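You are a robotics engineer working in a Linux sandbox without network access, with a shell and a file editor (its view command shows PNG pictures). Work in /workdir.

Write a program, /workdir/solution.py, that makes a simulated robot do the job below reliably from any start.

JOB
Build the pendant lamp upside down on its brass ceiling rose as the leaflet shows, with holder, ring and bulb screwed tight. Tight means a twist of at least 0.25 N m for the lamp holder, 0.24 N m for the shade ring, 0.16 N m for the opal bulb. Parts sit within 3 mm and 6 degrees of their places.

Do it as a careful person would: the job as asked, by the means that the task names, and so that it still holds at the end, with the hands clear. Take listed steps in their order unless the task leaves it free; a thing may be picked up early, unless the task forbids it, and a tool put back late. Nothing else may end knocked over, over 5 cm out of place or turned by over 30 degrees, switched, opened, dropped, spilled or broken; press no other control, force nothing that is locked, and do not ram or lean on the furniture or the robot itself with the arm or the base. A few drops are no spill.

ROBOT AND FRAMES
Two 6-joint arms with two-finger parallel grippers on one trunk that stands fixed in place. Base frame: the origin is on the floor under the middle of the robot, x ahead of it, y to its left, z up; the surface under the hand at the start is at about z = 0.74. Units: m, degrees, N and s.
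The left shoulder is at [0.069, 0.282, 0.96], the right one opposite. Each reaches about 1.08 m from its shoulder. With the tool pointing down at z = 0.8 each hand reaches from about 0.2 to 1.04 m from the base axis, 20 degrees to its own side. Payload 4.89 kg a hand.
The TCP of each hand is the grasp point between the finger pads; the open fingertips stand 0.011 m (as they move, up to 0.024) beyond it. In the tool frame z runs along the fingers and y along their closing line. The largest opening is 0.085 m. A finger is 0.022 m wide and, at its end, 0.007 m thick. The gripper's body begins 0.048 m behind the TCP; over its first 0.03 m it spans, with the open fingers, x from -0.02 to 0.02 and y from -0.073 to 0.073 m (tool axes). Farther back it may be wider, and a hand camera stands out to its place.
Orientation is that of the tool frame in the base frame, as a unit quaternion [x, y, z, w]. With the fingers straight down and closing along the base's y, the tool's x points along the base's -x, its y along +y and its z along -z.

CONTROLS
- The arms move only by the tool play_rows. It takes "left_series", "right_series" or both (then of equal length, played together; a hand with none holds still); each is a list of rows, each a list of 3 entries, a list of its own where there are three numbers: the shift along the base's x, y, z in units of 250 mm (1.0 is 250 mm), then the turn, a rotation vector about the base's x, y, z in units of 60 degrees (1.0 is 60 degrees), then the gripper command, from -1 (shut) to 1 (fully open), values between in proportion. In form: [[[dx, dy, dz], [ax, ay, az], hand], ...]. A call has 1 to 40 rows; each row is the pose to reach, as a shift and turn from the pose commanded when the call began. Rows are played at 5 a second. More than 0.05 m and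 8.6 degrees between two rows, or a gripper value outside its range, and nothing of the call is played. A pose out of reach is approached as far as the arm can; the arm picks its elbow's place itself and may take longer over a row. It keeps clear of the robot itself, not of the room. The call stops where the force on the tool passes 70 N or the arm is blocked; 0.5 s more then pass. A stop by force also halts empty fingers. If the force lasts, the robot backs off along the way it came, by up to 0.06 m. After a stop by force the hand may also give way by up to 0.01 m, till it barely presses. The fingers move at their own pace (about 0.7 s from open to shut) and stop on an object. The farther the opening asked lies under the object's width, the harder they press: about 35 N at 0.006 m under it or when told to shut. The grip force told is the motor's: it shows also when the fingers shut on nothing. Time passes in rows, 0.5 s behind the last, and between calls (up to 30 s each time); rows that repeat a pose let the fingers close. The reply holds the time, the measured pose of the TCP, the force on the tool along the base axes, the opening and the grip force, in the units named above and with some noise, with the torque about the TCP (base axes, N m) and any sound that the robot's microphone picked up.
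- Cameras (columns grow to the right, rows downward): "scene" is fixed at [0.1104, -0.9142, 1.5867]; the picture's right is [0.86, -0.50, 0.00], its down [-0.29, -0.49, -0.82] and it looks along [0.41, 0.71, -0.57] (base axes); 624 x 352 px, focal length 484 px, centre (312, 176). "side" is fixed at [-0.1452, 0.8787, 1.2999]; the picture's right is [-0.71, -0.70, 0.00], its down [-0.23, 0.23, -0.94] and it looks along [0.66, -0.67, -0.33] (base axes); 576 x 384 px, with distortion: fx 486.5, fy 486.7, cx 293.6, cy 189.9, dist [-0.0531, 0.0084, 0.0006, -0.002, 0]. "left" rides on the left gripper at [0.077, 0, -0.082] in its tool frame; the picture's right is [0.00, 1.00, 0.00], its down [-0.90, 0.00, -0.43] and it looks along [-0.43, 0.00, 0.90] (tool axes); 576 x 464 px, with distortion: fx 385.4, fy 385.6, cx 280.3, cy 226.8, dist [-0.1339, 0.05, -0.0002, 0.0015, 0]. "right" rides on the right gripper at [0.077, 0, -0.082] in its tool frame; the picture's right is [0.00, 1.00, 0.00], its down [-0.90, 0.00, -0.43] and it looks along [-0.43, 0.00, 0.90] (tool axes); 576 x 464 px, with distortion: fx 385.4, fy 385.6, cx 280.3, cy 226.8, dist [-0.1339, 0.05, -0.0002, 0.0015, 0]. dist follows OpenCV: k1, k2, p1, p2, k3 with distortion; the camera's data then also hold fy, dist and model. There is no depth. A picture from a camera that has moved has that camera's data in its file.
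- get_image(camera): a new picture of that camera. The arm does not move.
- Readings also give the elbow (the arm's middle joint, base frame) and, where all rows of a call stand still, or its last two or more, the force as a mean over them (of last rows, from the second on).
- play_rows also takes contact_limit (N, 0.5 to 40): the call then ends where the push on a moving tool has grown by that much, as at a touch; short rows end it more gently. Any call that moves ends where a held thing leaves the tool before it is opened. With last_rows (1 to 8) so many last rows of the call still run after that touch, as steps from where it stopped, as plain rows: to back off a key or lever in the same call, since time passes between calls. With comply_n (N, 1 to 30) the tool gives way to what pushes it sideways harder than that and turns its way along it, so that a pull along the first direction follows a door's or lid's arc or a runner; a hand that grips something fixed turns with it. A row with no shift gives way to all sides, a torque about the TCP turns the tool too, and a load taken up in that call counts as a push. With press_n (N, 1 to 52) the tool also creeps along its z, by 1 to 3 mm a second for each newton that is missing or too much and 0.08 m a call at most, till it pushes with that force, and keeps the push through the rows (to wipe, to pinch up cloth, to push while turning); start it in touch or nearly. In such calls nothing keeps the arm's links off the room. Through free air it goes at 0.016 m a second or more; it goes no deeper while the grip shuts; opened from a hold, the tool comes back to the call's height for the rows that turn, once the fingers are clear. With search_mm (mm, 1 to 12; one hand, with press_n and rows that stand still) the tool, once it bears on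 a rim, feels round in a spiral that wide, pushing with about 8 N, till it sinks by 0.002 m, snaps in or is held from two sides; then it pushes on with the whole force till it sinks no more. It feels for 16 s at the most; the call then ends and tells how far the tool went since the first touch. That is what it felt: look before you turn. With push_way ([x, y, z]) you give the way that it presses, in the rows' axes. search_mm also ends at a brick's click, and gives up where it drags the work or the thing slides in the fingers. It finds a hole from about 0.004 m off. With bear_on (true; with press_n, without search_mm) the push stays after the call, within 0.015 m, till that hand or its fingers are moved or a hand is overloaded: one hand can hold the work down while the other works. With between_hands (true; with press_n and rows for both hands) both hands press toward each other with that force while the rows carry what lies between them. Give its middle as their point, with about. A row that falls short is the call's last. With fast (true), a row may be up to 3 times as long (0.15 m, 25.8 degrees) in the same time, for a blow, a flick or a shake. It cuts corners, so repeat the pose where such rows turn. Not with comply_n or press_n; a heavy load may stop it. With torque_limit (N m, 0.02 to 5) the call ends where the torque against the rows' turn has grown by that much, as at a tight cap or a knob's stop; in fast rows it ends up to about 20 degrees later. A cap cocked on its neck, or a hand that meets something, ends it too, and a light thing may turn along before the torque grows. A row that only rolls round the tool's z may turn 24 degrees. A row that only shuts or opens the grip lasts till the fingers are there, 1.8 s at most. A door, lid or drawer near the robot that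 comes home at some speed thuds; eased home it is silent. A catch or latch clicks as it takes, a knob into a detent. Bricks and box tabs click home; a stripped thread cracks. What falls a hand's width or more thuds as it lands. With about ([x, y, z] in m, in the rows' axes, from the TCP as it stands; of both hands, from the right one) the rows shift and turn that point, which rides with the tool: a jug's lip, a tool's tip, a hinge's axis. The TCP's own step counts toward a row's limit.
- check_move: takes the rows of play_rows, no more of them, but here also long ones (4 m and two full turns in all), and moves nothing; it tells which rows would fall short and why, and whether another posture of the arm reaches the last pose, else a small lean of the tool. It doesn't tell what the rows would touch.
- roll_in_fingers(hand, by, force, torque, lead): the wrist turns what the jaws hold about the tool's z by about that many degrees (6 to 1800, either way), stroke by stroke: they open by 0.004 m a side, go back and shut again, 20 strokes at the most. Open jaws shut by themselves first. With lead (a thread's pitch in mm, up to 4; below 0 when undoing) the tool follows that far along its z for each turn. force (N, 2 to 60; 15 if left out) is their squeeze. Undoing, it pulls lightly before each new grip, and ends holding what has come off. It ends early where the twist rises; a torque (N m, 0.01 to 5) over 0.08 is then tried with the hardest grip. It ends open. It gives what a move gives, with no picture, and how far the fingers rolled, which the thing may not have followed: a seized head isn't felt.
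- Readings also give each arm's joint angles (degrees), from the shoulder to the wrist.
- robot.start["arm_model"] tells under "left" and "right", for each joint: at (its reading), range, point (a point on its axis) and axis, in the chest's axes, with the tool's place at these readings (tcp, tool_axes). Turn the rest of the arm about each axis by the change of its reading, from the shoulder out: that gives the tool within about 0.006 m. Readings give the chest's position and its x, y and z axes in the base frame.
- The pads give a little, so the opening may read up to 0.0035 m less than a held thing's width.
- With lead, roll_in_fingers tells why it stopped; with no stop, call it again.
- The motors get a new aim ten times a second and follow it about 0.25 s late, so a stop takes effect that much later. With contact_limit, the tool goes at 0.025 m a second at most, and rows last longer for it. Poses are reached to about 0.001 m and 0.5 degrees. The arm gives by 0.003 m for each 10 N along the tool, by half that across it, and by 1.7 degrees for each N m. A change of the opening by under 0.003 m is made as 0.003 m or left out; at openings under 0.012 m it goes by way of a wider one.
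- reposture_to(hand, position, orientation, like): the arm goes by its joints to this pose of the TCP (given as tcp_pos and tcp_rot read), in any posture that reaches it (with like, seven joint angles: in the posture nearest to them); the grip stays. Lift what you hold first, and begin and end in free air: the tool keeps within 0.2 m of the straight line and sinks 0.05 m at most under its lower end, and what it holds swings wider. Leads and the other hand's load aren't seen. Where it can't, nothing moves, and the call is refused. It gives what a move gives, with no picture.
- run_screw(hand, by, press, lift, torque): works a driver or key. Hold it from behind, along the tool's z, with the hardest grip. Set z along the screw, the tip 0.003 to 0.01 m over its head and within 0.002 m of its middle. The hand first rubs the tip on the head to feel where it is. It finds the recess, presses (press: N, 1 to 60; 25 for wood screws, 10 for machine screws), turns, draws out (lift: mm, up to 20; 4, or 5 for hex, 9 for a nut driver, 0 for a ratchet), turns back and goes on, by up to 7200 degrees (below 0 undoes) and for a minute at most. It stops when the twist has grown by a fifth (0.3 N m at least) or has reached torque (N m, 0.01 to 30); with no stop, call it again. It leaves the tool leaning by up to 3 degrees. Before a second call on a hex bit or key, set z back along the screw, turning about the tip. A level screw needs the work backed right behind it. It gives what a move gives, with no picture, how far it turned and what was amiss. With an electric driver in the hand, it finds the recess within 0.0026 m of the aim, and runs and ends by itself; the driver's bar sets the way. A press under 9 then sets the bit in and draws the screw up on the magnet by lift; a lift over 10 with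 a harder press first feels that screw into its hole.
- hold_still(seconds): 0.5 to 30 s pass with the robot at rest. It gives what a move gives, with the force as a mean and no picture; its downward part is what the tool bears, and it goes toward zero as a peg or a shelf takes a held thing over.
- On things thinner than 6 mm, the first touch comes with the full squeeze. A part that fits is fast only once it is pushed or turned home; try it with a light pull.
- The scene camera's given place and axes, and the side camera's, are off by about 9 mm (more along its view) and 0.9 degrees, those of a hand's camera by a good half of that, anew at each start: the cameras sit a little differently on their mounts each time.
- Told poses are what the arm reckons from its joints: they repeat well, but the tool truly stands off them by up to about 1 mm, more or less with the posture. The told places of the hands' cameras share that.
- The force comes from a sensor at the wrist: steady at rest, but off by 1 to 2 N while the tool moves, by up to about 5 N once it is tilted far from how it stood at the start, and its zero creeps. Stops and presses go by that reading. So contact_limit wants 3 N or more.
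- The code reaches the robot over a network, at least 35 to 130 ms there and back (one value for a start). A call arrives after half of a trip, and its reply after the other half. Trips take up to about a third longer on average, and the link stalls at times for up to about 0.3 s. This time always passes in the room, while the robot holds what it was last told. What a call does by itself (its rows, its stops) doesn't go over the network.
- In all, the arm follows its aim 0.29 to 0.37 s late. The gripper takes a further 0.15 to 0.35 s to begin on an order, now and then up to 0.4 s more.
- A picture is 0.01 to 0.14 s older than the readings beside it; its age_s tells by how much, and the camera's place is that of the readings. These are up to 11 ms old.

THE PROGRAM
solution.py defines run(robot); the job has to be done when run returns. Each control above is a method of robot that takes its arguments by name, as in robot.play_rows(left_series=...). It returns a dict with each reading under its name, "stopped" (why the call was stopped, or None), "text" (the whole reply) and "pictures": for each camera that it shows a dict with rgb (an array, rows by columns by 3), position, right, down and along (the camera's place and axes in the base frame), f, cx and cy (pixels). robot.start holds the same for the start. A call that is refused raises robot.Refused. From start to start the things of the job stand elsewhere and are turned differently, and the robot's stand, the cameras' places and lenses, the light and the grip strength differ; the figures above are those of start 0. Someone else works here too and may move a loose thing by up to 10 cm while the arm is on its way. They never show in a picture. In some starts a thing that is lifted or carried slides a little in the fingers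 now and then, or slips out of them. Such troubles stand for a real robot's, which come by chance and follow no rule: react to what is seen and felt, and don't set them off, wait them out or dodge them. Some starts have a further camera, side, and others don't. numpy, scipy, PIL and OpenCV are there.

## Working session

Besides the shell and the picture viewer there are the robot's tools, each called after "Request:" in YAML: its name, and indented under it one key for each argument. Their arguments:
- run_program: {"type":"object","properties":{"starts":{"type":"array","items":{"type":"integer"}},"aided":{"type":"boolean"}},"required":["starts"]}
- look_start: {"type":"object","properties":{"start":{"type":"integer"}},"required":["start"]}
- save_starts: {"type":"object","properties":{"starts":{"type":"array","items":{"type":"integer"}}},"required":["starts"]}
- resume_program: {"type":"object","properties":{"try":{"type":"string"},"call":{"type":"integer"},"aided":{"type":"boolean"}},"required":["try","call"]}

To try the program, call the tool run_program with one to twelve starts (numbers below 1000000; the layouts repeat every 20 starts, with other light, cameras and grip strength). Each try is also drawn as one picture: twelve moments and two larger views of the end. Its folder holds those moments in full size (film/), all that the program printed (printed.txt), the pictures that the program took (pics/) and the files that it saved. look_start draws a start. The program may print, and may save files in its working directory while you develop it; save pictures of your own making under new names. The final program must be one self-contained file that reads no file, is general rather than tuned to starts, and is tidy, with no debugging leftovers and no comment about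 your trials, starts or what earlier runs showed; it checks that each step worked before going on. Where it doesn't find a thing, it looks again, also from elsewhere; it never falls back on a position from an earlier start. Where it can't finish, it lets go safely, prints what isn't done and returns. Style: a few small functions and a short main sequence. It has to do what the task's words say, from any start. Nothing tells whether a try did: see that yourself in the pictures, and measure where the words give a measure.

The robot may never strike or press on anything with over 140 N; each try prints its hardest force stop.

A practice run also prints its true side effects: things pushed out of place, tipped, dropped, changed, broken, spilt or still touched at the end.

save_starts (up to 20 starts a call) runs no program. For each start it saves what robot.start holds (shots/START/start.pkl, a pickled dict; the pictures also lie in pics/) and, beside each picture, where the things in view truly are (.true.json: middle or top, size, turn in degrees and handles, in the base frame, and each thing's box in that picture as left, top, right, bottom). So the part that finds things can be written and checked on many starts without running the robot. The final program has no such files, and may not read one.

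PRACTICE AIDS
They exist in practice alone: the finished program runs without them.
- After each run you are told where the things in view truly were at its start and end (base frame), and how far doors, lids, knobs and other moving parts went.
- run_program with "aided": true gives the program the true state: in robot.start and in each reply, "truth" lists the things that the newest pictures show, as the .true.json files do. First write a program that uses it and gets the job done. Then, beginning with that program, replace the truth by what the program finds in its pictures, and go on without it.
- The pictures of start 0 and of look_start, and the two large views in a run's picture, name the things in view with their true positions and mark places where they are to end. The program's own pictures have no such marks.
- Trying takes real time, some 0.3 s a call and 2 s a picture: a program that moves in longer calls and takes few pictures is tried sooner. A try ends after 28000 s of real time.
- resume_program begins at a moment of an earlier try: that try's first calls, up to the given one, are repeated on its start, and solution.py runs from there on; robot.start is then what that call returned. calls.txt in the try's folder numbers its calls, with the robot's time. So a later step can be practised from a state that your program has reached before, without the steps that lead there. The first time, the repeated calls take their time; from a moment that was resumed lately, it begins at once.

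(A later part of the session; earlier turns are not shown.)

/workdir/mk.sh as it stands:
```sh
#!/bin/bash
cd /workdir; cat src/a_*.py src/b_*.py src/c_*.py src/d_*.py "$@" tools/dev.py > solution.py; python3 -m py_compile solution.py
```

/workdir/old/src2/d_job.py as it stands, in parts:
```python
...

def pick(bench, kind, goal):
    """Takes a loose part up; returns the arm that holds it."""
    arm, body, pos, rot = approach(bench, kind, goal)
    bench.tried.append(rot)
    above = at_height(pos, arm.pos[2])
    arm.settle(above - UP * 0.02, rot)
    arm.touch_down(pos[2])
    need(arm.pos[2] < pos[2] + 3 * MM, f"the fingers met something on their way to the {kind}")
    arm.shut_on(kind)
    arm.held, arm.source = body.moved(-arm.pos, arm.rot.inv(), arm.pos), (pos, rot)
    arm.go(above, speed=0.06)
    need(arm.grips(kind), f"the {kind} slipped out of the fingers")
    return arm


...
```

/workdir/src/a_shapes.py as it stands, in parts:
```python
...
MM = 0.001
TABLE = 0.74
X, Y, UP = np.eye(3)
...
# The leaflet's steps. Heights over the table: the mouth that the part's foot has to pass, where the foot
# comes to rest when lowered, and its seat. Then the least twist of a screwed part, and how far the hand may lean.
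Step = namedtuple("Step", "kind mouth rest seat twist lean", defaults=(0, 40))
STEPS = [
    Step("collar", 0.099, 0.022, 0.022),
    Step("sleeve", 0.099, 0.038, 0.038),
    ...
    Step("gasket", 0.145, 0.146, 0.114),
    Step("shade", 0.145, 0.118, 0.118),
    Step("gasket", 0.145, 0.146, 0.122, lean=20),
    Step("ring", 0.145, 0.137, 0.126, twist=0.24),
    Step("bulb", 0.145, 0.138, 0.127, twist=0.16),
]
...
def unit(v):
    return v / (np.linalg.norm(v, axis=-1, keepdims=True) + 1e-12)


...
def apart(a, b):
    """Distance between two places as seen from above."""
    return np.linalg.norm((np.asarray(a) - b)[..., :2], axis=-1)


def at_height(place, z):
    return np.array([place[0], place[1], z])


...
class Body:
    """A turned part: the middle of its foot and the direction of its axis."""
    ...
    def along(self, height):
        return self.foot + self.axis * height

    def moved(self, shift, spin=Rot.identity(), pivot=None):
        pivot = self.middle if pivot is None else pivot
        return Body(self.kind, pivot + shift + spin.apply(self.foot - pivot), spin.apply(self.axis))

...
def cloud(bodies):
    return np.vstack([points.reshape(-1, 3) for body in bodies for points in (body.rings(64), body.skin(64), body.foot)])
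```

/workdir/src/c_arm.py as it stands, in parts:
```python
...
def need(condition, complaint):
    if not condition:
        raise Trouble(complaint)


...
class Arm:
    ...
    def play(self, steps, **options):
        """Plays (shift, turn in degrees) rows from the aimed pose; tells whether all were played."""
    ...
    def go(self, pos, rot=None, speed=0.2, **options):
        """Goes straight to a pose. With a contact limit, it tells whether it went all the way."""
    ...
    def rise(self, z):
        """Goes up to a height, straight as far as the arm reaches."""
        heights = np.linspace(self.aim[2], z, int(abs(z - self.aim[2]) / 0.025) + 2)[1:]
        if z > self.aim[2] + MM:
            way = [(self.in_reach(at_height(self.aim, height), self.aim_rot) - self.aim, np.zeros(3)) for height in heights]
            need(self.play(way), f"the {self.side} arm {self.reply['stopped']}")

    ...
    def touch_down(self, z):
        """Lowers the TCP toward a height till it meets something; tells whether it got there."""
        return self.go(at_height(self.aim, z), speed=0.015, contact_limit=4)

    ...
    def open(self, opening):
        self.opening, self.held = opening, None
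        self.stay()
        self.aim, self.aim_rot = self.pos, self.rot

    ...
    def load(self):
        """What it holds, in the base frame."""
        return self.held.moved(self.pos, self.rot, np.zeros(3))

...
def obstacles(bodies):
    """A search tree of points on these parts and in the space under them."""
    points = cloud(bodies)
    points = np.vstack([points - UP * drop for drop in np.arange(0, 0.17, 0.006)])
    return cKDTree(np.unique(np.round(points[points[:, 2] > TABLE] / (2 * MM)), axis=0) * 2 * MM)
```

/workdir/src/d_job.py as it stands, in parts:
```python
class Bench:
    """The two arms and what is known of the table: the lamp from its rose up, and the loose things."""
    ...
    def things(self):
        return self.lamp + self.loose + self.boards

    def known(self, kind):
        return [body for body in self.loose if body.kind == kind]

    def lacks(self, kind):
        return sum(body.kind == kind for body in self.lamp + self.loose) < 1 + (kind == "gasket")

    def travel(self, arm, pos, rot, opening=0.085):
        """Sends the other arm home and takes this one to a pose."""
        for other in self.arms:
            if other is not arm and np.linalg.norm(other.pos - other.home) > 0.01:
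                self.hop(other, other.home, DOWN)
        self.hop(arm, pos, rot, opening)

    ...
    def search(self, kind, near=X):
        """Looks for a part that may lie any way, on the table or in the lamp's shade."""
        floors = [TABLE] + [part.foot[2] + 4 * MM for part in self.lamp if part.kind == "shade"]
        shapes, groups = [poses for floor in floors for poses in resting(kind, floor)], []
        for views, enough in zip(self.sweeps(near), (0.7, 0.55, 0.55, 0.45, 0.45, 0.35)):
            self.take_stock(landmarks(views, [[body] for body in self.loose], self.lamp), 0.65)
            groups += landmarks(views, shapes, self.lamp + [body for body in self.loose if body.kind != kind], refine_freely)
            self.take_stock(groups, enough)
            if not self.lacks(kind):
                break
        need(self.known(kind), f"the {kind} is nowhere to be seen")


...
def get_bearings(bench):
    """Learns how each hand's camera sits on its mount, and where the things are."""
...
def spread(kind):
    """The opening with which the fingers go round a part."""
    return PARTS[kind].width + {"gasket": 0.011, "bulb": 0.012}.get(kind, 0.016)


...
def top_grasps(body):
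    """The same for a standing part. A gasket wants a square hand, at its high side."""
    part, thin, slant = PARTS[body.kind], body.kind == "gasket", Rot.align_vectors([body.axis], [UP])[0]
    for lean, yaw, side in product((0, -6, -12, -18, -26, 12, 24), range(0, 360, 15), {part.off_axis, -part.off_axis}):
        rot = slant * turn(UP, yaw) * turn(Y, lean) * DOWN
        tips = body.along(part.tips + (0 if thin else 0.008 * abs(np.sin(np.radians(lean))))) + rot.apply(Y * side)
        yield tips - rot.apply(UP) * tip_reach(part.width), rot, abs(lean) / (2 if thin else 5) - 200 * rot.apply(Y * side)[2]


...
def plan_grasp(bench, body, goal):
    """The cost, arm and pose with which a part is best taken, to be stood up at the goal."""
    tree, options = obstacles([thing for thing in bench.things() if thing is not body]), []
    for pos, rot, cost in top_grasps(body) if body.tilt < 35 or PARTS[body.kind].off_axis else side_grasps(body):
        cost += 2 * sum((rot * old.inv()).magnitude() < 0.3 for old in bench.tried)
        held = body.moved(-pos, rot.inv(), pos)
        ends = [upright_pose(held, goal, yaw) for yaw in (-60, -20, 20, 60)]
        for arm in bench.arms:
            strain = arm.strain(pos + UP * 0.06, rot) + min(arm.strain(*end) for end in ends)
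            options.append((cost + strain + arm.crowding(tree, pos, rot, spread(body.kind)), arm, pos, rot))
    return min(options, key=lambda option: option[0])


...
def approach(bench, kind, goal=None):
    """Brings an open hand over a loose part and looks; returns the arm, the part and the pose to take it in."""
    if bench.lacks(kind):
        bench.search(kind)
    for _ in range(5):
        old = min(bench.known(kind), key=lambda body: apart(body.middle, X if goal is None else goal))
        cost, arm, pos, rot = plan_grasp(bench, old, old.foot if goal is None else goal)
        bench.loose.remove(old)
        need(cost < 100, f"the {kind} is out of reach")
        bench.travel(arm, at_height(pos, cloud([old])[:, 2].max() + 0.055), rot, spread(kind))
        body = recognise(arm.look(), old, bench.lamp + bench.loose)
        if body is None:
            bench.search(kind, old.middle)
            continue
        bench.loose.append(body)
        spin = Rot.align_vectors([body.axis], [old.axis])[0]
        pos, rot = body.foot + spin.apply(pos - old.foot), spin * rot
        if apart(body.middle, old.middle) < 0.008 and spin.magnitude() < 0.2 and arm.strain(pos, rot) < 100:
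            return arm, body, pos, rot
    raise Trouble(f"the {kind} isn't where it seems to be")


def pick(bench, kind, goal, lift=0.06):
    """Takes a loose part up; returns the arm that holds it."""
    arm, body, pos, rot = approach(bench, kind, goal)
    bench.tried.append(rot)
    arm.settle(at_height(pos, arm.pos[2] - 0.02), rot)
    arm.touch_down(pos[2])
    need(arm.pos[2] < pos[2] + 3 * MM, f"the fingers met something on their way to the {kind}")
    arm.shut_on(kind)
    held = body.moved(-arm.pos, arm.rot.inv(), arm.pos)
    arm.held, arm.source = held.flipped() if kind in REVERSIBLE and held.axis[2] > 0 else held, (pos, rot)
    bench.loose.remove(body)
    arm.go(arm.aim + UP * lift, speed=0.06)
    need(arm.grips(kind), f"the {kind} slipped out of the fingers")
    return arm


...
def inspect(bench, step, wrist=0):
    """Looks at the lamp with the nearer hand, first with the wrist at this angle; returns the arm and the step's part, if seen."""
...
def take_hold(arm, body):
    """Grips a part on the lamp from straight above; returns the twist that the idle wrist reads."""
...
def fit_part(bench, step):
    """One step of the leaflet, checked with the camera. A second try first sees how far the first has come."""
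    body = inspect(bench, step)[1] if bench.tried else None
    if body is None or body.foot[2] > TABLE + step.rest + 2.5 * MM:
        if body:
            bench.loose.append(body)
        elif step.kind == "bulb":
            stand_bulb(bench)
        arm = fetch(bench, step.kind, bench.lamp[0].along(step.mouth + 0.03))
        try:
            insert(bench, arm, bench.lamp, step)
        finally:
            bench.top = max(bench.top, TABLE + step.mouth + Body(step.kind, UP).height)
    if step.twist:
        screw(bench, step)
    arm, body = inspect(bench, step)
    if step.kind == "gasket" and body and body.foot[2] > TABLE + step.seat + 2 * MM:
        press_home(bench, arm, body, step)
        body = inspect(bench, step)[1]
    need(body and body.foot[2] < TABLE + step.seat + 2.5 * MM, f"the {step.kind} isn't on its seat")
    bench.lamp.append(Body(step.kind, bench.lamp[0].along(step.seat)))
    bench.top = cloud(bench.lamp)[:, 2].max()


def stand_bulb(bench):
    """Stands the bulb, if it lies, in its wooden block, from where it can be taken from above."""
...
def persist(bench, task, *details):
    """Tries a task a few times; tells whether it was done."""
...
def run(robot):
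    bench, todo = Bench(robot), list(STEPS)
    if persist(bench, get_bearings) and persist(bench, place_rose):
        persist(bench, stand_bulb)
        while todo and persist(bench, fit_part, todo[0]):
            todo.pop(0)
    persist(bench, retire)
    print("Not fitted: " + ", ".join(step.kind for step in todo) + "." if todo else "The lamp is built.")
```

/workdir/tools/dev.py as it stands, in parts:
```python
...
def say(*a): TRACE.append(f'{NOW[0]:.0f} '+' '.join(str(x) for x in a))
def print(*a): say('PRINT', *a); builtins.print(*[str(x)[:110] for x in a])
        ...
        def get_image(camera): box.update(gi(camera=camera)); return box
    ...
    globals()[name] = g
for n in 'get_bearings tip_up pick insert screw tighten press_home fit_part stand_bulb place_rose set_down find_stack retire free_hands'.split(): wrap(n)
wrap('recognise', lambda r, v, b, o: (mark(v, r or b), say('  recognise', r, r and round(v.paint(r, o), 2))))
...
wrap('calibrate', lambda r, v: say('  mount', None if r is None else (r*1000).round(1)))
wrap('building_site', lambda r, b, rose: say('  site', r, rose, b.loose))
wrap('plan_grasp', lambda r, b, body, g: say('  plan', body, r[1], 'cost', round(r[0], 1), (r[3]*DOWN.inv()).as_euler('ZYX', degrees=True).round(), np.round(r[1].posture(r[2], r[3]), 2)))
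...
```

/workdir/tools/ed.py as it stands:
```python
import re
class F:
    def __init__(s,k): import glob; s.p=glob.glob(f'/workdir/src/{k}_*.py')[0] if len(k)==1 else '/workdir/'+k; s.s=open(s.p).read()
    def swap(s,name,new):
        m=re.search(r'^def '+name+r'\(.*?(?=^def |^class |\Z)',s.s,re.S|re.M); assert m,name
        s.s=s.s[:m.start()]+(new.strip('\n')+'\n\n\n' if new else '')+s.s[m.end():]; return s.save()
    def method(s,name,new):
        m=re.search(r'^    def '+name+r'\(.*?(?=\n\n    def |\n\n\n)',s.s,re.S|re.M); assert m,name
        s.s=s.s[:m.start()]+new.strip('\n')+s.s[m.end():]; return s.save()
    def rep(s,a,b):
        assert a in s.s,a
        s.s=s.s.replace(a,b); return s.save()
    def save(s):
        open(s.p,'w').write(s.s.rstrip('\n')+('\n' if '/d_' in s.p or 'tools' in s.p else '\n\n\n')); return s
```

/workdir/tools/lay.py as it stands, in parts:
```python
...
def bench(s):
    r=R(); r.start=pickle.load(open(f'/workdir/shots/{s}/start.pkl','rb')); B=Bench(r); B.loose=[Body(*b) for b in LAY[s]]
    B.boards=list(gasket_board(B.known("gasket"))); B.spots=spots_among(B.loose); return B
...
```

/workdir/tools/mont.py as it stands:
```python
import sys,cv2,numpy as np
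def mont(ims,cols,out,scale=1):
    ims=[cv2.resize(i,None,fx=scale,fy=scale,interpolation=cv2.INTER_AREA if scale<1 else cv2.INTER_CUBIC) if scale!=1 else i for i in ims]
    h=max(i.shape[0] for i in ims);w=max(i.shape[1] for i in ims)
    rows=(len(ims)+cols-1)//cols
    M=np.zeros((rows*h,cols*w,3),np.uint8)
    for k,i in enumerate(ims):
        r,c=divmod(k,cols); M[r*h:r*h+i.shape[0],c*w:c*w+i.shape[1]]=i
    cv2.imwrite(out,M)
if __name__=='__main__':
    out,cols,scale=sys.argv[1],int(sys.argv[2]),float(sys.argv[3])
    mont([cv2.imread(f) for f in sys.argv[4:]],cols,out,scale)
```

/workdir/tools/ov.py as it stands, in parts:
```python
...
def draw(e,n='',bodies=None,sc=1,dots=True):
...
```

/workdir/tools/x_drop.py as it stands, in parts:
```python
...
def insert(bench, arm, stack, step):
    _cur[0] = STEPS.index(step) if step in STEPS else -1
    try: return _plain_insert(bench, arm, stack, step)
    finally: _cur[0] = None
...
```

View /workdir/tmp/a.png

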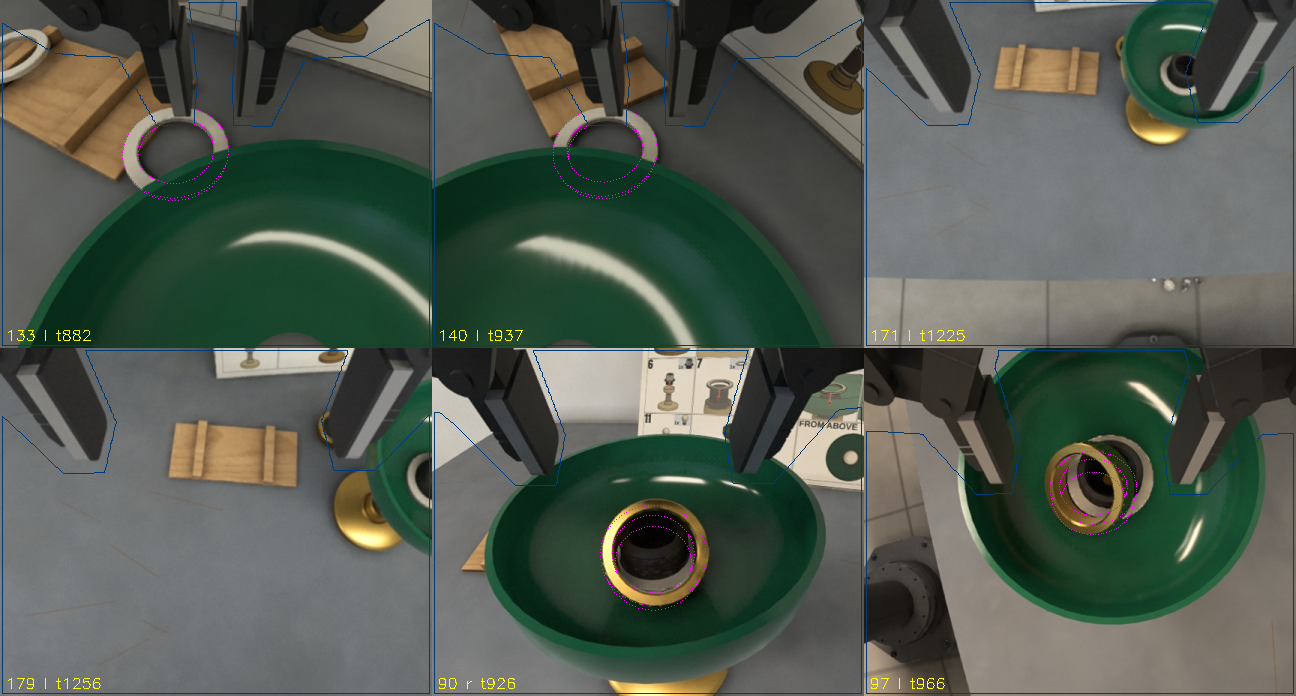

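```bash
cd /workdir && cp -r src old/src6 && cat > /tmp/e.py <<'E'
import sys; sys.path.insert(0,'tools')
from ed import F
a=F('a')
a.rep('''and its seat. Then the least twist of a screwed part, and how far the hand may lean.
Step = namedtuple("Step", "kind mouth rest seat twist lean", defaults=(0, 40))''','''and its seat. Then the least twist of a screwed part, how far the hand may lean,
# and the part by which the lamp can be shifted beforehand.
Step = namedtuple("Step", "kind mouth rest seat twist lean handle", defaults=(0, 40, None))''')
a.rep('0.022, 0.022)','0.022, 0.022, handle="rose")').rep('0.118, 0.118)','0.118, 0.118, handle="holder")').rep('lean=20)','lean=20, handle="holder")')
a.rep('twist=0.24)','twist=0.24, handle="holder")').rep('twist=0.16)','twist=0.16, handle="ring")')
d=F('d')
d.swap('building_site','''
def building_site(bench):
    """A place to which the lamp has a free way, that the arms reach well and where the shade hangs over no loose part."""
    rose = bench.lamp[0]
    spots = np.r_[[rose.foot], bench.spots]
    reach = np.array([apart(spots, arm.shoulder) for arm in bench.arms])
    cost = apart(spots, rose.foot) + 8 * np.maximum(reach.max(0) - 0.865, 0) + 30 * np.maximum(reach.min(0) - 0.845, 0)
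    for kind in ("ring", "bulb", "gasket"):
        room = np.max([apart(spots, body.middle) for body in bench.known(kind)] or [1], axis=0)
        cost += 10 * np.maximum(0.16 - room, 0)
    tree = cKDTree(cloud(bench.loose + bench.boards)[:, :2])
    for spot in spots[np.argsort(cost)[:np.sum(cost < cost[0] - 0.2)]]:
        room = tree.query(np.linspace(rose.foot, spot, 12)[:, :2])[0] - rose.radius
        if room.min() >= min(room[0], 0.004) and room[-1] > 0.015:
            return spot
    return rose.foot
''')
d.swap('place_rose','''
def make_room(bench, step):
    """Leaves the lamp where there is room to go on, or else shifts it there, just off the table."""
    if step.handle is None or apart(building_site(bench), bench.lamp[0].foot) < MM:
        return
    arm = inspect(bench, step)[0]
    shift = building_site(bench) - bench.lamp[0].foot
    handle = next(part for part in bench.lamp if part.kind == step.handle)
    take_hold(arm, handle.moved(UP * 0.01) if step.handle == "holder" else handle)
    z = arm.pos[2]
    arm.go(arm.aim + UP * 0.008, speed=0.02)
    arm.go(arm.aim + shift, speed=0.04)
    arm.touch_down(z - 2 * MM)
    arm.open(spread(step.handle))
    bench.lamp = [part.moved(shift) for part in bench.lamp]


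def find_rose(bench):
    bench.lamp = [approach(bench, "rose")[1]]
    bench.loose.remove(bench.lamp[0])
''')
d.rep('persist(bench, place_rose)','persist(bench, find_rose)')
d.rep('''        elif step.kind == "bulb":
            stand_bulb(bench)
''','''        else:
            bench.search(step.kind)
            make_room(bench, step)
            if step.kind == "bulb":
                stand_bulb(bench)
''')
d.rep('''    if bench.lacks(kind):
        bench.search(kind)
    for _''','''    bench.search(kind)
    for _''')
d.rep('''        """Looks for a part that may lie any way, on the table or in the lamp's shade."""
''','''        """Looks for a part, if its place isn't known. It may lie any way, on the table or in the lamp's shade."""
        if not self.lacks(kind):
            return
''')
d.rep('''        bench.loose.remove(old)
        need(cost < 100, f"the {kind} is out of reach")
        bench.travel(arm, at_height(pos, cloud([old])[:, 2].max() + 0.055), rot, spread(kind))
''','''        if cost < 100:
            bench.travel(arm, at_height(pos, cloud([old])[:, 2].max() + 0.055), rot, spread(kind))
        bench.loose.remove(old)
        need(cost < 100, f"the {kind} is out of reach")
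''')
d.rep('''        yield tips - rot''','''        tips[2] = max(tips[2], TABLE)
        yield tips - rot''')
d.rep('def pick(bench, kind, goal, lift=0.06)','def pick(bench, kind, goal)').rep('UP * lift','UP * 0.06')
F('tools/dev.py').rep('place_rose','find_rose take_hold').rep("lambda r, b, rose: say('  site', r, rose, b.loose)","lambda r, b: say('  site', ((r-b.lamp[0].foot)*1000).round(), b.lamp[0], {x.kind: int(apart(x.middle, b.lamp[0].foot)*1000) for x in b.loose})")
E
python3 /tmp/e.py; cat > tools/x_bulb.py <<'E'


def run(robot):
    b = Bench(robot); get_bearings(b); find_rose(b)
    def where():
        for cam in ('scene', 'left', 'right'):
            for t in robot.get_image(camera=cam)['truth']:
                if t['name'] == 'opal bulb': return np.array(t['centre'])
    out = []
    try:
        for h, v in [(.035, .03), (.06, .03), (.035, .1), (.12, 0), (.035, .03), (.06, .03), (.12, .03)]:
            b.tried = []; goal = b.known('block')[0].along(.06)
            a = pick(b, 'bulb', goal)
            spot = b.spots[np.argmax(np.minimum(obstacles(b.things()).query(b.spots)[0], .1) - .2 * abs(apart(b.spots, a.shoulder) - .62))]
            if apart(a.pos, spot) > .25: b.travel(a, at_height(spot, a.aim[2]), a.aim_rot)
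            a.go(a.aim + UP * (h - .06)); p = a.load().middle
            a.opening = .06; a.held = None; d = unit(at_height(goal - a.pos, 0)) * v / 5
            a.play([(d * i, np.zeros(3)) for i in range(1, 6)])
            a.rise(1.05); robot.hold_still(seconds=8); q = where()
            out.append(f'{h}/{v}:' + ('?' if q is None else f'{apart(p, q)*1000:.0f}'))
    except Trouble as e: out.append(str(e)[:30])
    builtins.print(*out)
E
./mk.sh tools/x_bulb.py
```

```text
(no output)
```

Request:
run_program:
  starts: [63,64,66,60]
  aided: true

```text
start 63: the program ran to its end; ended at 155 s after 75 calls; force stops 0; side effects: lamp shade is still touched; picture: runs/034_start63/film.png
truly, at the start (base frame, m): brass ceiling rose middle [0.744, 0.062, 0.789], turned -100.0 degrees; brass collar middle [0.868, 0.211, 0.748], turned 37.0 degrees; walnut sleeve middle [0.754, 0.272, 0.757], turned 164.0 degrees; knurled spacer middle [0.607, 0.228, 0.747], turned 69.0 degrees; brass gallery middle [0.919, 0.026, 0.75], turned -158.0 degrees; shade gasket middle [0.911, 0.392, 0.757], turned -105.0 degrees; shade gasket middle [0.887, 0.303, 0.757], turned -105.0 degrees; green glass shade middle [0.808, -0.246, 0.764], turned 176.0 degrees; lamp holder middle [0.672, 0.387, 0.768], turned -110.0 degrees; shade ring middle [0.607, 0.002, 0.747], turned -55.0 degrees; opal bulb middle [0.679, -0.275, 0.761], turned 1.0 degrees; bulb holder middle [0.665, -0.16, 0.752], turned -90.0 degrees
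truly, at the end (base frame, m): brass ceiling rose middle [0.744, 0.062, 0.789], turned -100.0 degrees; brass collar middle [0.868, 0.211, 0.748], turned 37.0 degrees; walnut sleeve middle [0.754, 0.272, 0.757], turned 164.0 degrees; knurled spacer middle [0.607, 0.228, 0.747], turned 69.0 degrees; brass gallery middle [0.919, 0.026, 0.75], turned -158.0 degrees; shade gasket middle [0.911, 0.392, 0.757], turned -105.0 degrees; shade gasket middle [0.887, 0.303, 0.757], turned -105.0 degrees; green glass shade middle [0.808, -0.246, 0.764], turned 176.0 degrees; lamp holder middle [0.672, 0.387, 0.768], turned -110.0 degrees; shade ring middle [0.607, 0.002, 0.747], turned -55.0 degrees; opal bulb middle [0.695, -0.25, 0.76], turned 4.0 degrees; bulb holder middle [0.665, -0.16, 0.752], turned -90.0 degrees
0.035/0.03:30 the fingers met something on t

start 64: the program ran to its end; ended at 135 s after 62 calls; force stops 0; side effects: lamp rose is still touched; picture: runs/034_start64/film.png
truly, at the start (base frame, m): brass ceiling rose middle [0.8, 0.097, 0.789], turned 76.0 degrees; brass collar middle [0.916, -0.001, 0.748], turned -107.0 degrees; walnut sleeve middle [0.97, 0.313, 0.757], turned 48.0 degrees; knurled spacer middle [0.636, 0.323, 0.747], turned -32.0 degrees; brass gallery middle [0.683, 0.237, 0.75], turned 3.0 degrees; shade gasket middle [0.888, 0.347, 0.757], turned -96.0 degrees; shade gasket middle [0.879, 0.256, 0.757], turned -96.0 degrees; green glass shade middle [0.809, -0.168, 0.764], turned 87.0 degrees; lamp holder middle [0.59, 0.193, 0.768], turned -175.0 degrees; shade ring middle [0.923, 0.159, 0.747], turned 62.0 degrees; opal bulb middle [0.642, 0.026, 0.76], turned 68.0 degrees; bulb holder middle [0.665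, -0.21, 0.752], turned -90.0 degrees; gasket holder middle [0.883, 0.301, 0.747], turned -96.0 degrees
truly, at the end (base frame, m): brass ceiling rose middle [0.8, 0.097, 0.789], turned 76.0 degrees; brass collar middle [0.916, -0.001, 0.748], turned -107.0 degrees; walnut sleeve middle [0.97, 0.313, 0.757], turned 48.0 degrees; knurled spacer middle [0.636, 0.323, 0.747], turned -32.0 degrees; brass gallery middle [0.683, 0.237, 0.75], turned 3.0 degrees; shade gasket middle [0.888, 0.347, 0.757], turned -96.0 degrees; shade gasket middle [0.879, 0.256, 0.757], turned -96.0 degrees; green glass shade middle [0.809, -0.168, 0.764], turned 87.0 degrees; lamp holder middle [0.59, 0.193, 0.768], turned -175.0 degrees; shade ring middle [0.923, 0.159, 0.747], turned 62.0 degrees; opal bulb middle [0.764, 0.03, 0.761], turned 37.0 degrees; bulb holder middle [0.665, -0.21, 0.752], turned -90.0 degrees; gasket holder middle [0.883, 0.301, 0.747], turned -96.0 degrees; pendant leaflet middle [1.123, 0.123, 0.873], turned -85.0 degrees
0.035/0.03:122 the fingers met something on t

start 66: the program ran to its end; ended at 439 s after 222 calls; force stops 0; side effects: lamp bulb broken; picture: runs/034_start66/film.png
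truly, at the start (base frame, m): brass ceiling rose middle [0.629, 0.155, 0.789], turned 27.0 degrees; brass collar middle [0.748, 0.434, 0.748], turned -142.0 degrees; walnut sleeve middle [0.895, 0.422, 0.757], turned -107.0 degrees; knurled spacer middle [0.66, 0.324, 0.747], turned -87.0 degrees; brass gallery middle [0.771, 0.247, 0.75], turned 165.0 degrees; shade gasket middle [0.878, 0.282, 0.757], turned -89.0 degrees; shade gasket middle [0.88, 0.19, 0.757], turned -89.0 degrees; green glass shade middle [0.803, 0.033, 0.764], turned 93.0 degrees; lamp holder middle [0.783, 0.354, 0.768], turned -103.0 degrees; shade ring middle [0.904, -0.161, 0.747], turned 23.0 degrees; opal bulb middle [0.644, -0.048, 0.761], turned 174.0 degrees; bulb holder middle [0.665, -0.21, 0.752], turned -90.0 degrees
truly, at the end (base frame, m): brass ceiling rose middle [0.629, 0.155, 0.789], turned 27.0 degrees; brass collar middle [0.748, 0.434, 0.748], turned -142.0 degrees; walnut sleeve middle [0.895, 0.422, 0.757], turned -107.0 degrees; knurled spacer middle [0.66, 0.324, 0.747], turned -87.0 degrees; brass gallery middle [0.771, 0.247, 0.75], turned 165.0 degrees; shade gasket middle [0.878, 0.282, 0.757], turned -89.0 degrees; shade gasket middle [0.88, 0.19, 0.757], turned -89.0 degrees; green glass shade middle [0.803, 0.033, 0.764], turned 93.0 degrees; lamp holder middle [0.783, 0.354, 0.768], turned -103.0 degrees; shade ring middle [0.904, -0.161, 0.747], turned 23.0 degrees; opal bulb middle [11.29, -2.706, -60.014], turned 91.0 degrees; bulb holder middle [0.665, -0.21, 0.752], turned -90.0 degrees
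0.035/0.03:55 0.06/0.03:161 0.035/0.1:132 0.12/0:252 0.035/0.03:10943 the bulb is nowhere to be seen

start 60: the program ran to its end; ended at 392 s after 188 calls; force stops 0; side effects: none; picture: runs/034_start60/film.png
truly, at the start (base frame, m): brass ceiling rose middle [0.707, -0.062, 0.789], turned -17.0 degrees; brass collar middle [0.547, 0.011, 0.748], turned 63.0 degrees; walnut sleeve middle [0.785, 0.295, 0.757], turned -116.0 degrees; knurled spacer middle [0.641, 0.339, 0.747], turned -71.0 degrees; brass gallery middle [0.633, 0.101, 0.75], turned -91.0 degrees; shade gasket middle [0.793, 0.187, 0.757], turned -110.0 degrees; shade gasket middle [0.761, 0.101, 0.757], turned -110.0 degrees; green glass shade middle [0.734, -0.273, 0.764], turned -11.0 degrees; lamp holder middle [0.59, 0.266, 0.768], turned 88.0 degrees; shade ring middle [0.532, 0.115, 0.747], turned -116.0 degrees; opal bulb middle [0.535, -0.22, 0.761], turned -105.0 degrees; bulb holder middle [0.565, -0.31, 0.752], turned -90.0 degrees; gasket holder middle [0.777, 0.144, 0.747], turned -110.0 degrees; pendant leaflet middle [1.002, -0.141, 0.873], turned -94.0 degrees
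truly, at the end (base frame, m): brass ceiling rose middle [0.707, -0.062, 0.789], turned -17.0 degrees; brass collar middle [0.547, 0.011, 0.748], turned 63.0 degrees; walnut sleeve middle [0.785, 0.295, 0.757], turned -116.0 degrees; knurled spacer middle [0.641, 0.339, 0.747], turned -71.0 degrees; brass gallery middle [0.633, 0.101, 0.75], turned -91.0 degrees; shade gasket middle [0.793, 0.187, 0.757], turned -110.0 degrees; shade gasket middle [0.761, 0.101, 0.757], turned -110.0 degrees; green glass shade middle [0.734, -0.273, 0.764], turned -11.0 degrees; lamp holder middle [0.59, 0.266, 0.768], turned 88.0 degrees; shade ring middle [0.532, 0.115, 0.747], turned -116.0 degrees; opal bulb middle [0.637, -0.235, 0.76], turned -178.0 degrees; bulb holder middle [0.565, -0.312, 0.752], turned -88.0 degrees
0.035/0.03:11 0.06/0.03:9 0.035/0.1:27 0.12/0:128 0.035/0.03:122 0.06/0.03:150 0.12/0.03:132
```

```bash
cd /workdir && for s in 63 64; do grep -h "plan <bulb\|recognise <bulb" runs/034_start$s/trace.txt | cut -c1-150; tail -4 runs/034_start$s/trace.txt | cut -c1-110; done; cat tools/lay.py; python3 - <<'E'
import sys; sys.path.insert(0,'/workdir/tools')
from ov import *
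A,B=load('034_start63'),load('034_start64')
ims=[draw(A[-1],sc=.75),draw(B[-1],sc=.75)]
mont(ims,2,'/workdir/tmp/a.png')
E
grep -h "plan <bulb" runs/02[167]*/trace.txt | grep ax | awk '{for(i=1;i<=NF;i++) if($i=="cost") printf "%s ", $(i+1)}'
```

```text
68   plan <bulb [ 687.2 -240.1   12.8] ax [-0.22 -0.95  0.22] s0.94> right cost 1.4 [-103.   40.    0.] [  0.47 -86.39]
81   recognise <bulb [ 687.  -240.1   12.8] ax [-0.22 -0.95  0.22] s0.90> 0.95
137   plan <bulb [ 690.6 -216.    12.8] ax [ 0.11 -0.97  0.22] s0.91> right cost 13.0 [-119.   40.    0.] [   0.45 -111.87]
148   recognise <bulb [ 690.4 -214.9   12.8] ax [ 0.11 -0.97  0.22] s0.82> 0.91
151     play 71  r [ 693.3 -269.6  821.8] tilt 40.0 F [ 1.9 -1.1 -1.1] T 0.15 gap 59.9 0.1 w -111.8  
152     play 72  r [ 694.8 -268.5  821.8] tilt 40.0 F [ 1.3 -1.1 -1.3] T 0.1 gap 59.9 0.0 w -111.9  
155     play 73 conta=4 r [ 694.4 -268.9  798.8] tilt 40.0 F [ 0.8 -2.  -0.5] T 0.11 gap 59.9 0.1 w -111.9 sto
155 cpu 19
69   plan <bulb [624.1  58.6  12.8] ax [ 0.49 -0.85  0.22] s0.92> right cost 1.4 [-60.  40.   0.] [  0.62 -68.82]
81   recognise <bulb [624.3  57.5  12.8] ax [ 0.48 -0.85  0.22] s0.81> 0.94
113   plan <bulb [792.7   9.7  12.8] ax [-0.76  0.61  0.22] s0.97> right cost 10.8 [153.  40.   0.] [  0.66 126.02]
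126   recognise <bulb [792.1   7.6  12.8] ax [-0.76  0.61  0.22] s0.84> 0.94
130     play 58  r [748.6  41.  822. ] tilt 40.3 F [1.2 0.  0.5] T -0.05 gap 60.1 0.0 w 126.2  
130     play 59  r [747.6  41.  821.5] tilt 40.3 F [1.4 0.2 0.5] T -0.07 gap 60.1 0.1 w 126.2  
135     play 60 conta=4 r [747.9  42.  777.4] tilt 40.4 F [1.1 0.1 2. ] T -0.11 gap 60.1 0.0 w 126.1 stop 18 (
135 cpu 18
from ov import *
LAY=pickle.load(open('/workdir/tmp/layouts.pkl','rb'))
class R: Refused=KeyError
def bench(s):
    r=R(); r.start=pickle.load(open(f'/workdir/shots/{s}/start.pkl','rb')); B=Bench(r); B.loose=[Body(*b) for b in LAY[s]]
    B.boards=list(gasket_board(B.known("gasket"))); B.spots=spots_among(B.loose); return B
if __name__=='__main__':
  import time
  for s in range(20):
    B=bench(s); b=B.known('bulb')[0]; t=time.time(); cost,arm,pos,rot=plan_grasp(B,b,B.known('block')[0].along(.06)); t=time.time()-t
    e=(rot*DOWN.inv()).as_euler('ZYX',degrees=True); h=np.degrees(np.arctan2(b.axis[1],b.axis[0])); rose=B.known('rose')[0]
    print(s,arm.side,'head %.0f skew %.0f lean %.0f'%(h,(e[0]-h+180)%360-180,e[1]),'crowd %.1f strain %.1f'%(arm.crowding(obstacles([o for o in B.things() if o is not b]),pos,rot,spread('bulb')),arm.strain(pos,rot)),np.round(arm.posture(pos,rot),2),'%.1fs'%t,'rose move %.0f'%(apart(building_site(B,rose),rose.foot)*1000))
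1.6 1.5 1.7 1.7 2.6 2.5 1.1 1.1 1.5 1.7 2.8 2.9 1.3 1.2 2.5 2.4 1.3 1.3 1.0 1.0 1.0 1.0 7.0 6.9 
```

View /workdir/tmp/a.png

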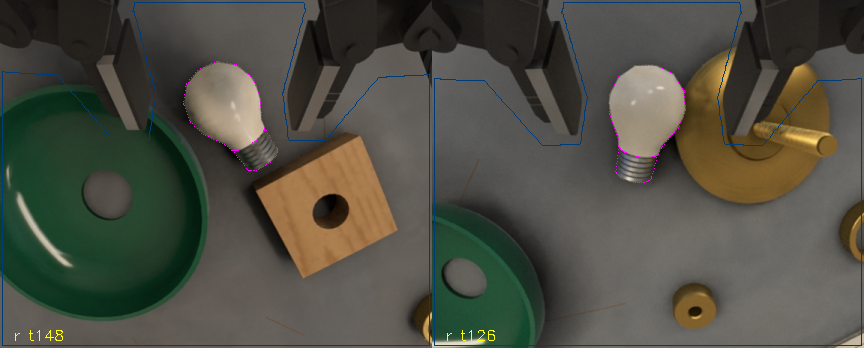

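```bash
cd /workdir && cat > /tmp/q.py <<'E'
import sys; sys.path.insert(0,'tools')
from lay import *
for s in range(20):
    B=bench(s); r=B.known('rose')[0]; B.loose=[b for b in B.loose if b.kind not in('rose','bulb')]+[Body('bulb',B.known('block')[0].along(.004))]; B.lamp=[r]
    def info():
        p=B.lamp[0].foot; return [int(max(apart(b.middle,p) for b in B.known(k))*1000) for k in('ring','bulb','gasket')]
    a=building_site(B); m1=apart(a,r.foot); B.lamp=[Body('rose',a)]
    g=min(B.known('gasket'),key=lambda b:apart(b.middle,a)); B.loose=[b for b in B.loose if b.kind in('ring','bulb','gasket','shade','block') and b is not g]
    c=building_site(B); B.lamp=[Body('rose',c)]
    print(s,int(m1*1000),int(apart(a,c)*1000),c[:2].round(2),min(info()),end=' | ')
E
python3 /tmp/q.py; sed -i 's/^DROP = .*/DROP = {5: (0, .3), 7: (.3, .7), 8: (.3, .7)}/' tools/x_drop.py; ./mk.sh tools/x_drop.py
```

```text
0 0 0 [ 0.71 -0.06] 248 | 1 0 0 [0.75 0.07] 230 | 2 26 0 [ 0.73 -0.11] 161 | 3 0 0 [0.74 0.06] 149 | 4 38 0 [0.77 0.08] 175 | 5 40 0 [ 0.59 -0.05] 159 | 6 0 0 [0.64 0.25] 246 | 7 0 0 [ 0.78 -0.02] 236 | 8 0 0 [ 0.8  -0.01] 278 | 9 63 10 [ 0.8  -0.01] 200 | 10 0 0 [0.69 0.09] 233 | 11 0 0 [ 0.71 -0.  ] 165 | 12 39 0 [ 0.78 -0.06] 203 | 13 0 0 [ 0.75 -0.02] 145 | 14 0 0 [ 0.8  -0.01] 186 | 15 0 0 [ 0.74 -0.03] 137 | 16 0 0 [0.69 0.1 ] 158 | 17 0 0 [ 0.69 -0.06] 178 | 18 59 0 [ 0.8  -0.04] 195 | 19 0 0 [ 0.73 -0.11] 210 | 
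```

Request:
run_program:
  starts: [62,63,64,66]
  aided: true

```text
start 62: the program ran to its end; ended at 1702 s after 904 calls; force stops 0; side effects: none; picture: runs/035_start62/film.png
truly, at the start (base frame, m): brass ceiling rose middle [0.674, -0.085, 0.789], turned 144.0 degrees; brass collar middle [0.61, 0.134, 0.748], turned -145.0 degrees; walnut sleeve middle [0.76, 0.264, 0.757], turned -13.0 degrees; knurled spacer middle [0.711, 0.205, 0.747], turned 9.0 degrees; brass gallery middle [0.769, 0.402, 0.75], turned -70.0 degrees; shade gasket middle [0.883, 0.228, 0.757], turned -88.0 degrees; shade gasket middle [0.887, 0.136, 0.757], turned -88.0 degrees; green glass shade middle [0.834, -0.35, 0.764], turned 135.0 degrees; lamp holder middle [0.767, 0.07, 0.768], turned 41.0 degrees; shade ring middle [0.865, 0.019, 0.747], turned -170.0 degrees; opal bulb middle [0.835, -0.104, 0.761], turned -4.0 degrees; bulb holder middle [0.665, -0.26, 0.752], turned -90.0 degrees
truly, at the end (base frame, m): brass ceiling rose middle [0.634, 0.147, 0.789], turned 76.0 degrees; brass collar middle [0.634, 0.147, 0.77], turned 132.0 degrees; walnut sleeve middle [0.634, 0.147, 0.795], turned -121.0 degrees; knurled spacer middle [0.634, 0.147, 0.819], turned -118.0 degrees; brass gallery middle [0.634, 0.147, 0.836], turned 176.0 degrees; shade gasket middle [0.633, 0.147, 0.864], turned 105.0 degrees; shade gasket middle [0.635, 0.147, 0.856], turned 156.0 degrees; green glass shade middle [0.633, 0.148, 0.882], turned 79.0 degrees; lamp holder middle [0.634, 0.147, 0.857], turned -53.0 degrees; shade ring middle [0.634, 0.147, 0.873], turned 79.0 degrees; opal bulb middle [0.634, 0.147, 0.904], turned 155.0 degrees; bulb holder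 middle [0.664, -0.259, 0.752], turned -90.0 degrees
Trouble: the left arm stopped in row 4 (left hand): the held thing left the tool; the commanded pose is now th
Trouble: test drop gasket.
Trouble: the fingers didn't get hold of the gasket.
Trouble: test drop gasket.
Trouble: the right arm stopped in row 2 (right hand): the held thing left the tool; the commanded pose is now 
Trouble: test drop ring.
The lamp is built.

start 63: the program ran to its end; ended at 728 s after 404 calls; force stops 0; side effects: none; picture: runs/035_start63/film.png
truly, at the start (base frame, m): brass ceiling rose middle [0.744, 0.062, 0.789], turned -100.0 degrees; brass collar middle [0.868, 0.211, 0.748], turned 37.0 degrees; walnut sleeve middle [0.754, 0.272, 0.757], turned 164.0 degrees; knurled spacer middle [0.607, 0.228, 0.747], turned 69.0 degrees; brass gallery middle [0.919, 0.026, 0.75], turned -158.0 degrees; shade gasket middle [0.911, 0.392, 0.757], turned -105.0 degrees; shade gasket middle [0.887, 0.303, 0.757], turned -105.0 degrees; green glass shade middle [0.808, -0.246, 0.764], turned 176.0 degrees; lamp holder middle [0.672, 0.387, 0.768], turned -110.0 degrees; shade ring middle [0.607, 0.002, 0.747], turned -55.0 degrees; opal bulb middle [0.679, -0.275, 0.761], turned 1.0 degrees; bulb holder middle [0.665, -0.16, 0.752], turned -90.0 degrees
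truly, at the end (base frame, m): brass ceiling rose middle [0.744, 0.061, 0.789], turned -118.0 degrees; brass collar middle [0.744, 0.061, 0.77], turned -21.0 degrees; walnut sleeve middle [0.744, 0.061, 0.795], turned 145.0 degrees; knurled spacer middle [0.744, 0.061, 0.819], turned 40.0 degrees; brass gallery middle [0.744, 0.061, 0.836], turned -167.0 degrees; shade gasket middle [0.911, 0.392, 0.757], turned -105.0 degrees; shade gasket middle [0.798, 0.084, 0.752], turned -132.0 degrees; green glass shade middle [0.808, -0.246, 0.764], turned 176.0 degrees; lamp holder middle [0.744, 0.061, 0.857], turned -169.0 degrees; shade ring middle [0.607, 0.002, 0.747], turned -55.0 degrees; opal bulb middle [0.665, -0.16, 0.781], turned 156.0 degrees
Trouble: test drop gasket.
Trouble: the fingers met something on their way to the gasket.
Trouble: the fingers met something on their way to the gasket.
Trouble: the fingers met something on their way to the gasket.
Trouble: the fingers met something on their way to the gasket.
Not fitted: gasket, shade, gasket, ring, bulb.

start 64: the program ran to its end; ended at 1554 s after 969 calls; force stops 0; side effects: none; picture: runs/035_start64/film.png
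truly, at the start (base frame, m): brass ceiling rose middle [0.8, 0.097, 0.789], turned 76.0 degrees; brass collar middle [0.916, -0.001, 0.748], turned -107.0 degrees; walnut sleeve middle [0.97, 0.313, 0.757], turned 48.0 degrees; knurled spacer middle [0.636, 0.323, 0.747], turned -32.0 degrees; brass gallery middle [0.683, 0.237, 0.75], turned 3.0 degrees; shade gasket middle [0.888, 0.347, 0.757], turned -96.0 degrees; shade gasket middle [0.879, 0.256, 0.757], turned -96.0 degrees; green glass shade middle [0.809, -0.168, 0.764], turned 87.0 degrees; lamp holder middle [0.59, 0.193, 0.768], turned -175.0 degrees; shade ring middle [0.923, 0.159, 0.747], turned 62.0 degrees; opal bulb middle [0.642, 0.026, 0.76], turned 68.0 degrees; bulb holder middle [0.665, -0.21, 0.752], turned -90.0 degrees; gasket holder middle [0.883, 0.301, 0.747], turned -96.0 degrees
truly, at the end (base frame, m): brass ceiling rose middle [0.704, 0.036, 0.789], turned 36.0 degrees; brass collar middle [0.704, 0.036, 0.77], turned -126.0 degrees; walnut sleeve middle [0.704, 0.036, 0.795], turned 10.0 degrees; knurled spacer middle [0.704, 0.037, 0.819], turned -83.0 degrees; brass gallery middle [0.704, 0.036, 0.836], turned -60.0 degrees; shade gasket middle [0.704, 0.037, 0.864], turned 12.0 degrees; shade gasket middle [0.703, 0.036, 0.856], turned -4.0 degrees; green glass shade middle [0.703, 0.035, 0.882], turned -14.0 degrees; lamp holder middle [0.704, 0.036, 0.857], turned 119.0 degrees; shade ring middle [0.704, 0.035, 0.873], turned 110.0 degrees; opal bulb middle [0.704, 0.036, 0.904], turned -179.0 degrees
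Trouble: test drop gasket.
Trouble: test drop gasket.
Trouble: the gasket isn't on its seat.
Trouble: test drop ring.
The lamp is built.

start 66: the program ran to its end; ended at 1420 s after 860 calls; force stops 0; side effects: none; picture: runs/035_start66/film.png
truly, at the start (base frame, m): brass ceiling rose middle [0.629, 0.155, 0.789], turned 27.0 degrees; brass collar middle [0.748, 0.434, 0.748], turned -142.0 degrees; walnut sleeve middle [0.895, 0.422, 0.757], turned -107.0 degrees; knurled spacer middle [0.66, 0.324, 0.747], turned -87.0 degrees; brass gallery middle [0.771, 0.247, 0.75], turned 165.0 degrees; shade gasket middle [0.878, 0.282, 0.757], turned -89.0 degrees; shade gasket middle [0.88, 0.19, 0.757], turned -89.0 degrees; green glass shade middle [0.803, 0.033, 0.764], turned 93.0 degrees; lamp holder middle [0.783, 0.354, 0.768], turned -103.0 degrees; shade ring middle [0.904, -0.161, 0.747], turned 23.0 degrees; opal bulb middle [0.644, -0.048, 0.761], turned 174.0 degrees; bulb holder middle [0.665, -0.21, 0.752], turned -90.0 degrees
truly, at the end (base frame, m): brass ceiling rose middle [0.666, 0.117, 0.789], turned -48.0 degrees; brass collar middle [0.666, 0.117, 0.77], turned 159.0 degrees; walnut sleeve middle [0.666, 0.117, 0.795], turned 173.0 degrees; knurled spacer middle [0.666, 0.117, 0.819], turned 177.0 degrees; brass gallery middle [0.666, 0.117, 0.836], turned 108.0 degrees; shade gasket middle [0.667, 0.117, 0.864], turned 112.0 degrees; shade gasket middle [0.666, 0.118, 0.856], turned -126.0 degrees; green glass shade middle [0.667, 0.118, 0.882], turned 21.0 degrees; lamp holder middle [0.666, 0.117, 0.857], turned 152.0 degrees; shade ring middle [0.666, 0.117, 0.873], turned -81.0 degrees; opal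 bulb middle [0.666, 0.117, 0.904], turned -160.0 degrees
Trouble: test drop gasket.
Trouble: the fingers didn't get hold of the gasket.
Trouble: test drop gasket.
Trouble: test drop ring.
The lamp is built.
```

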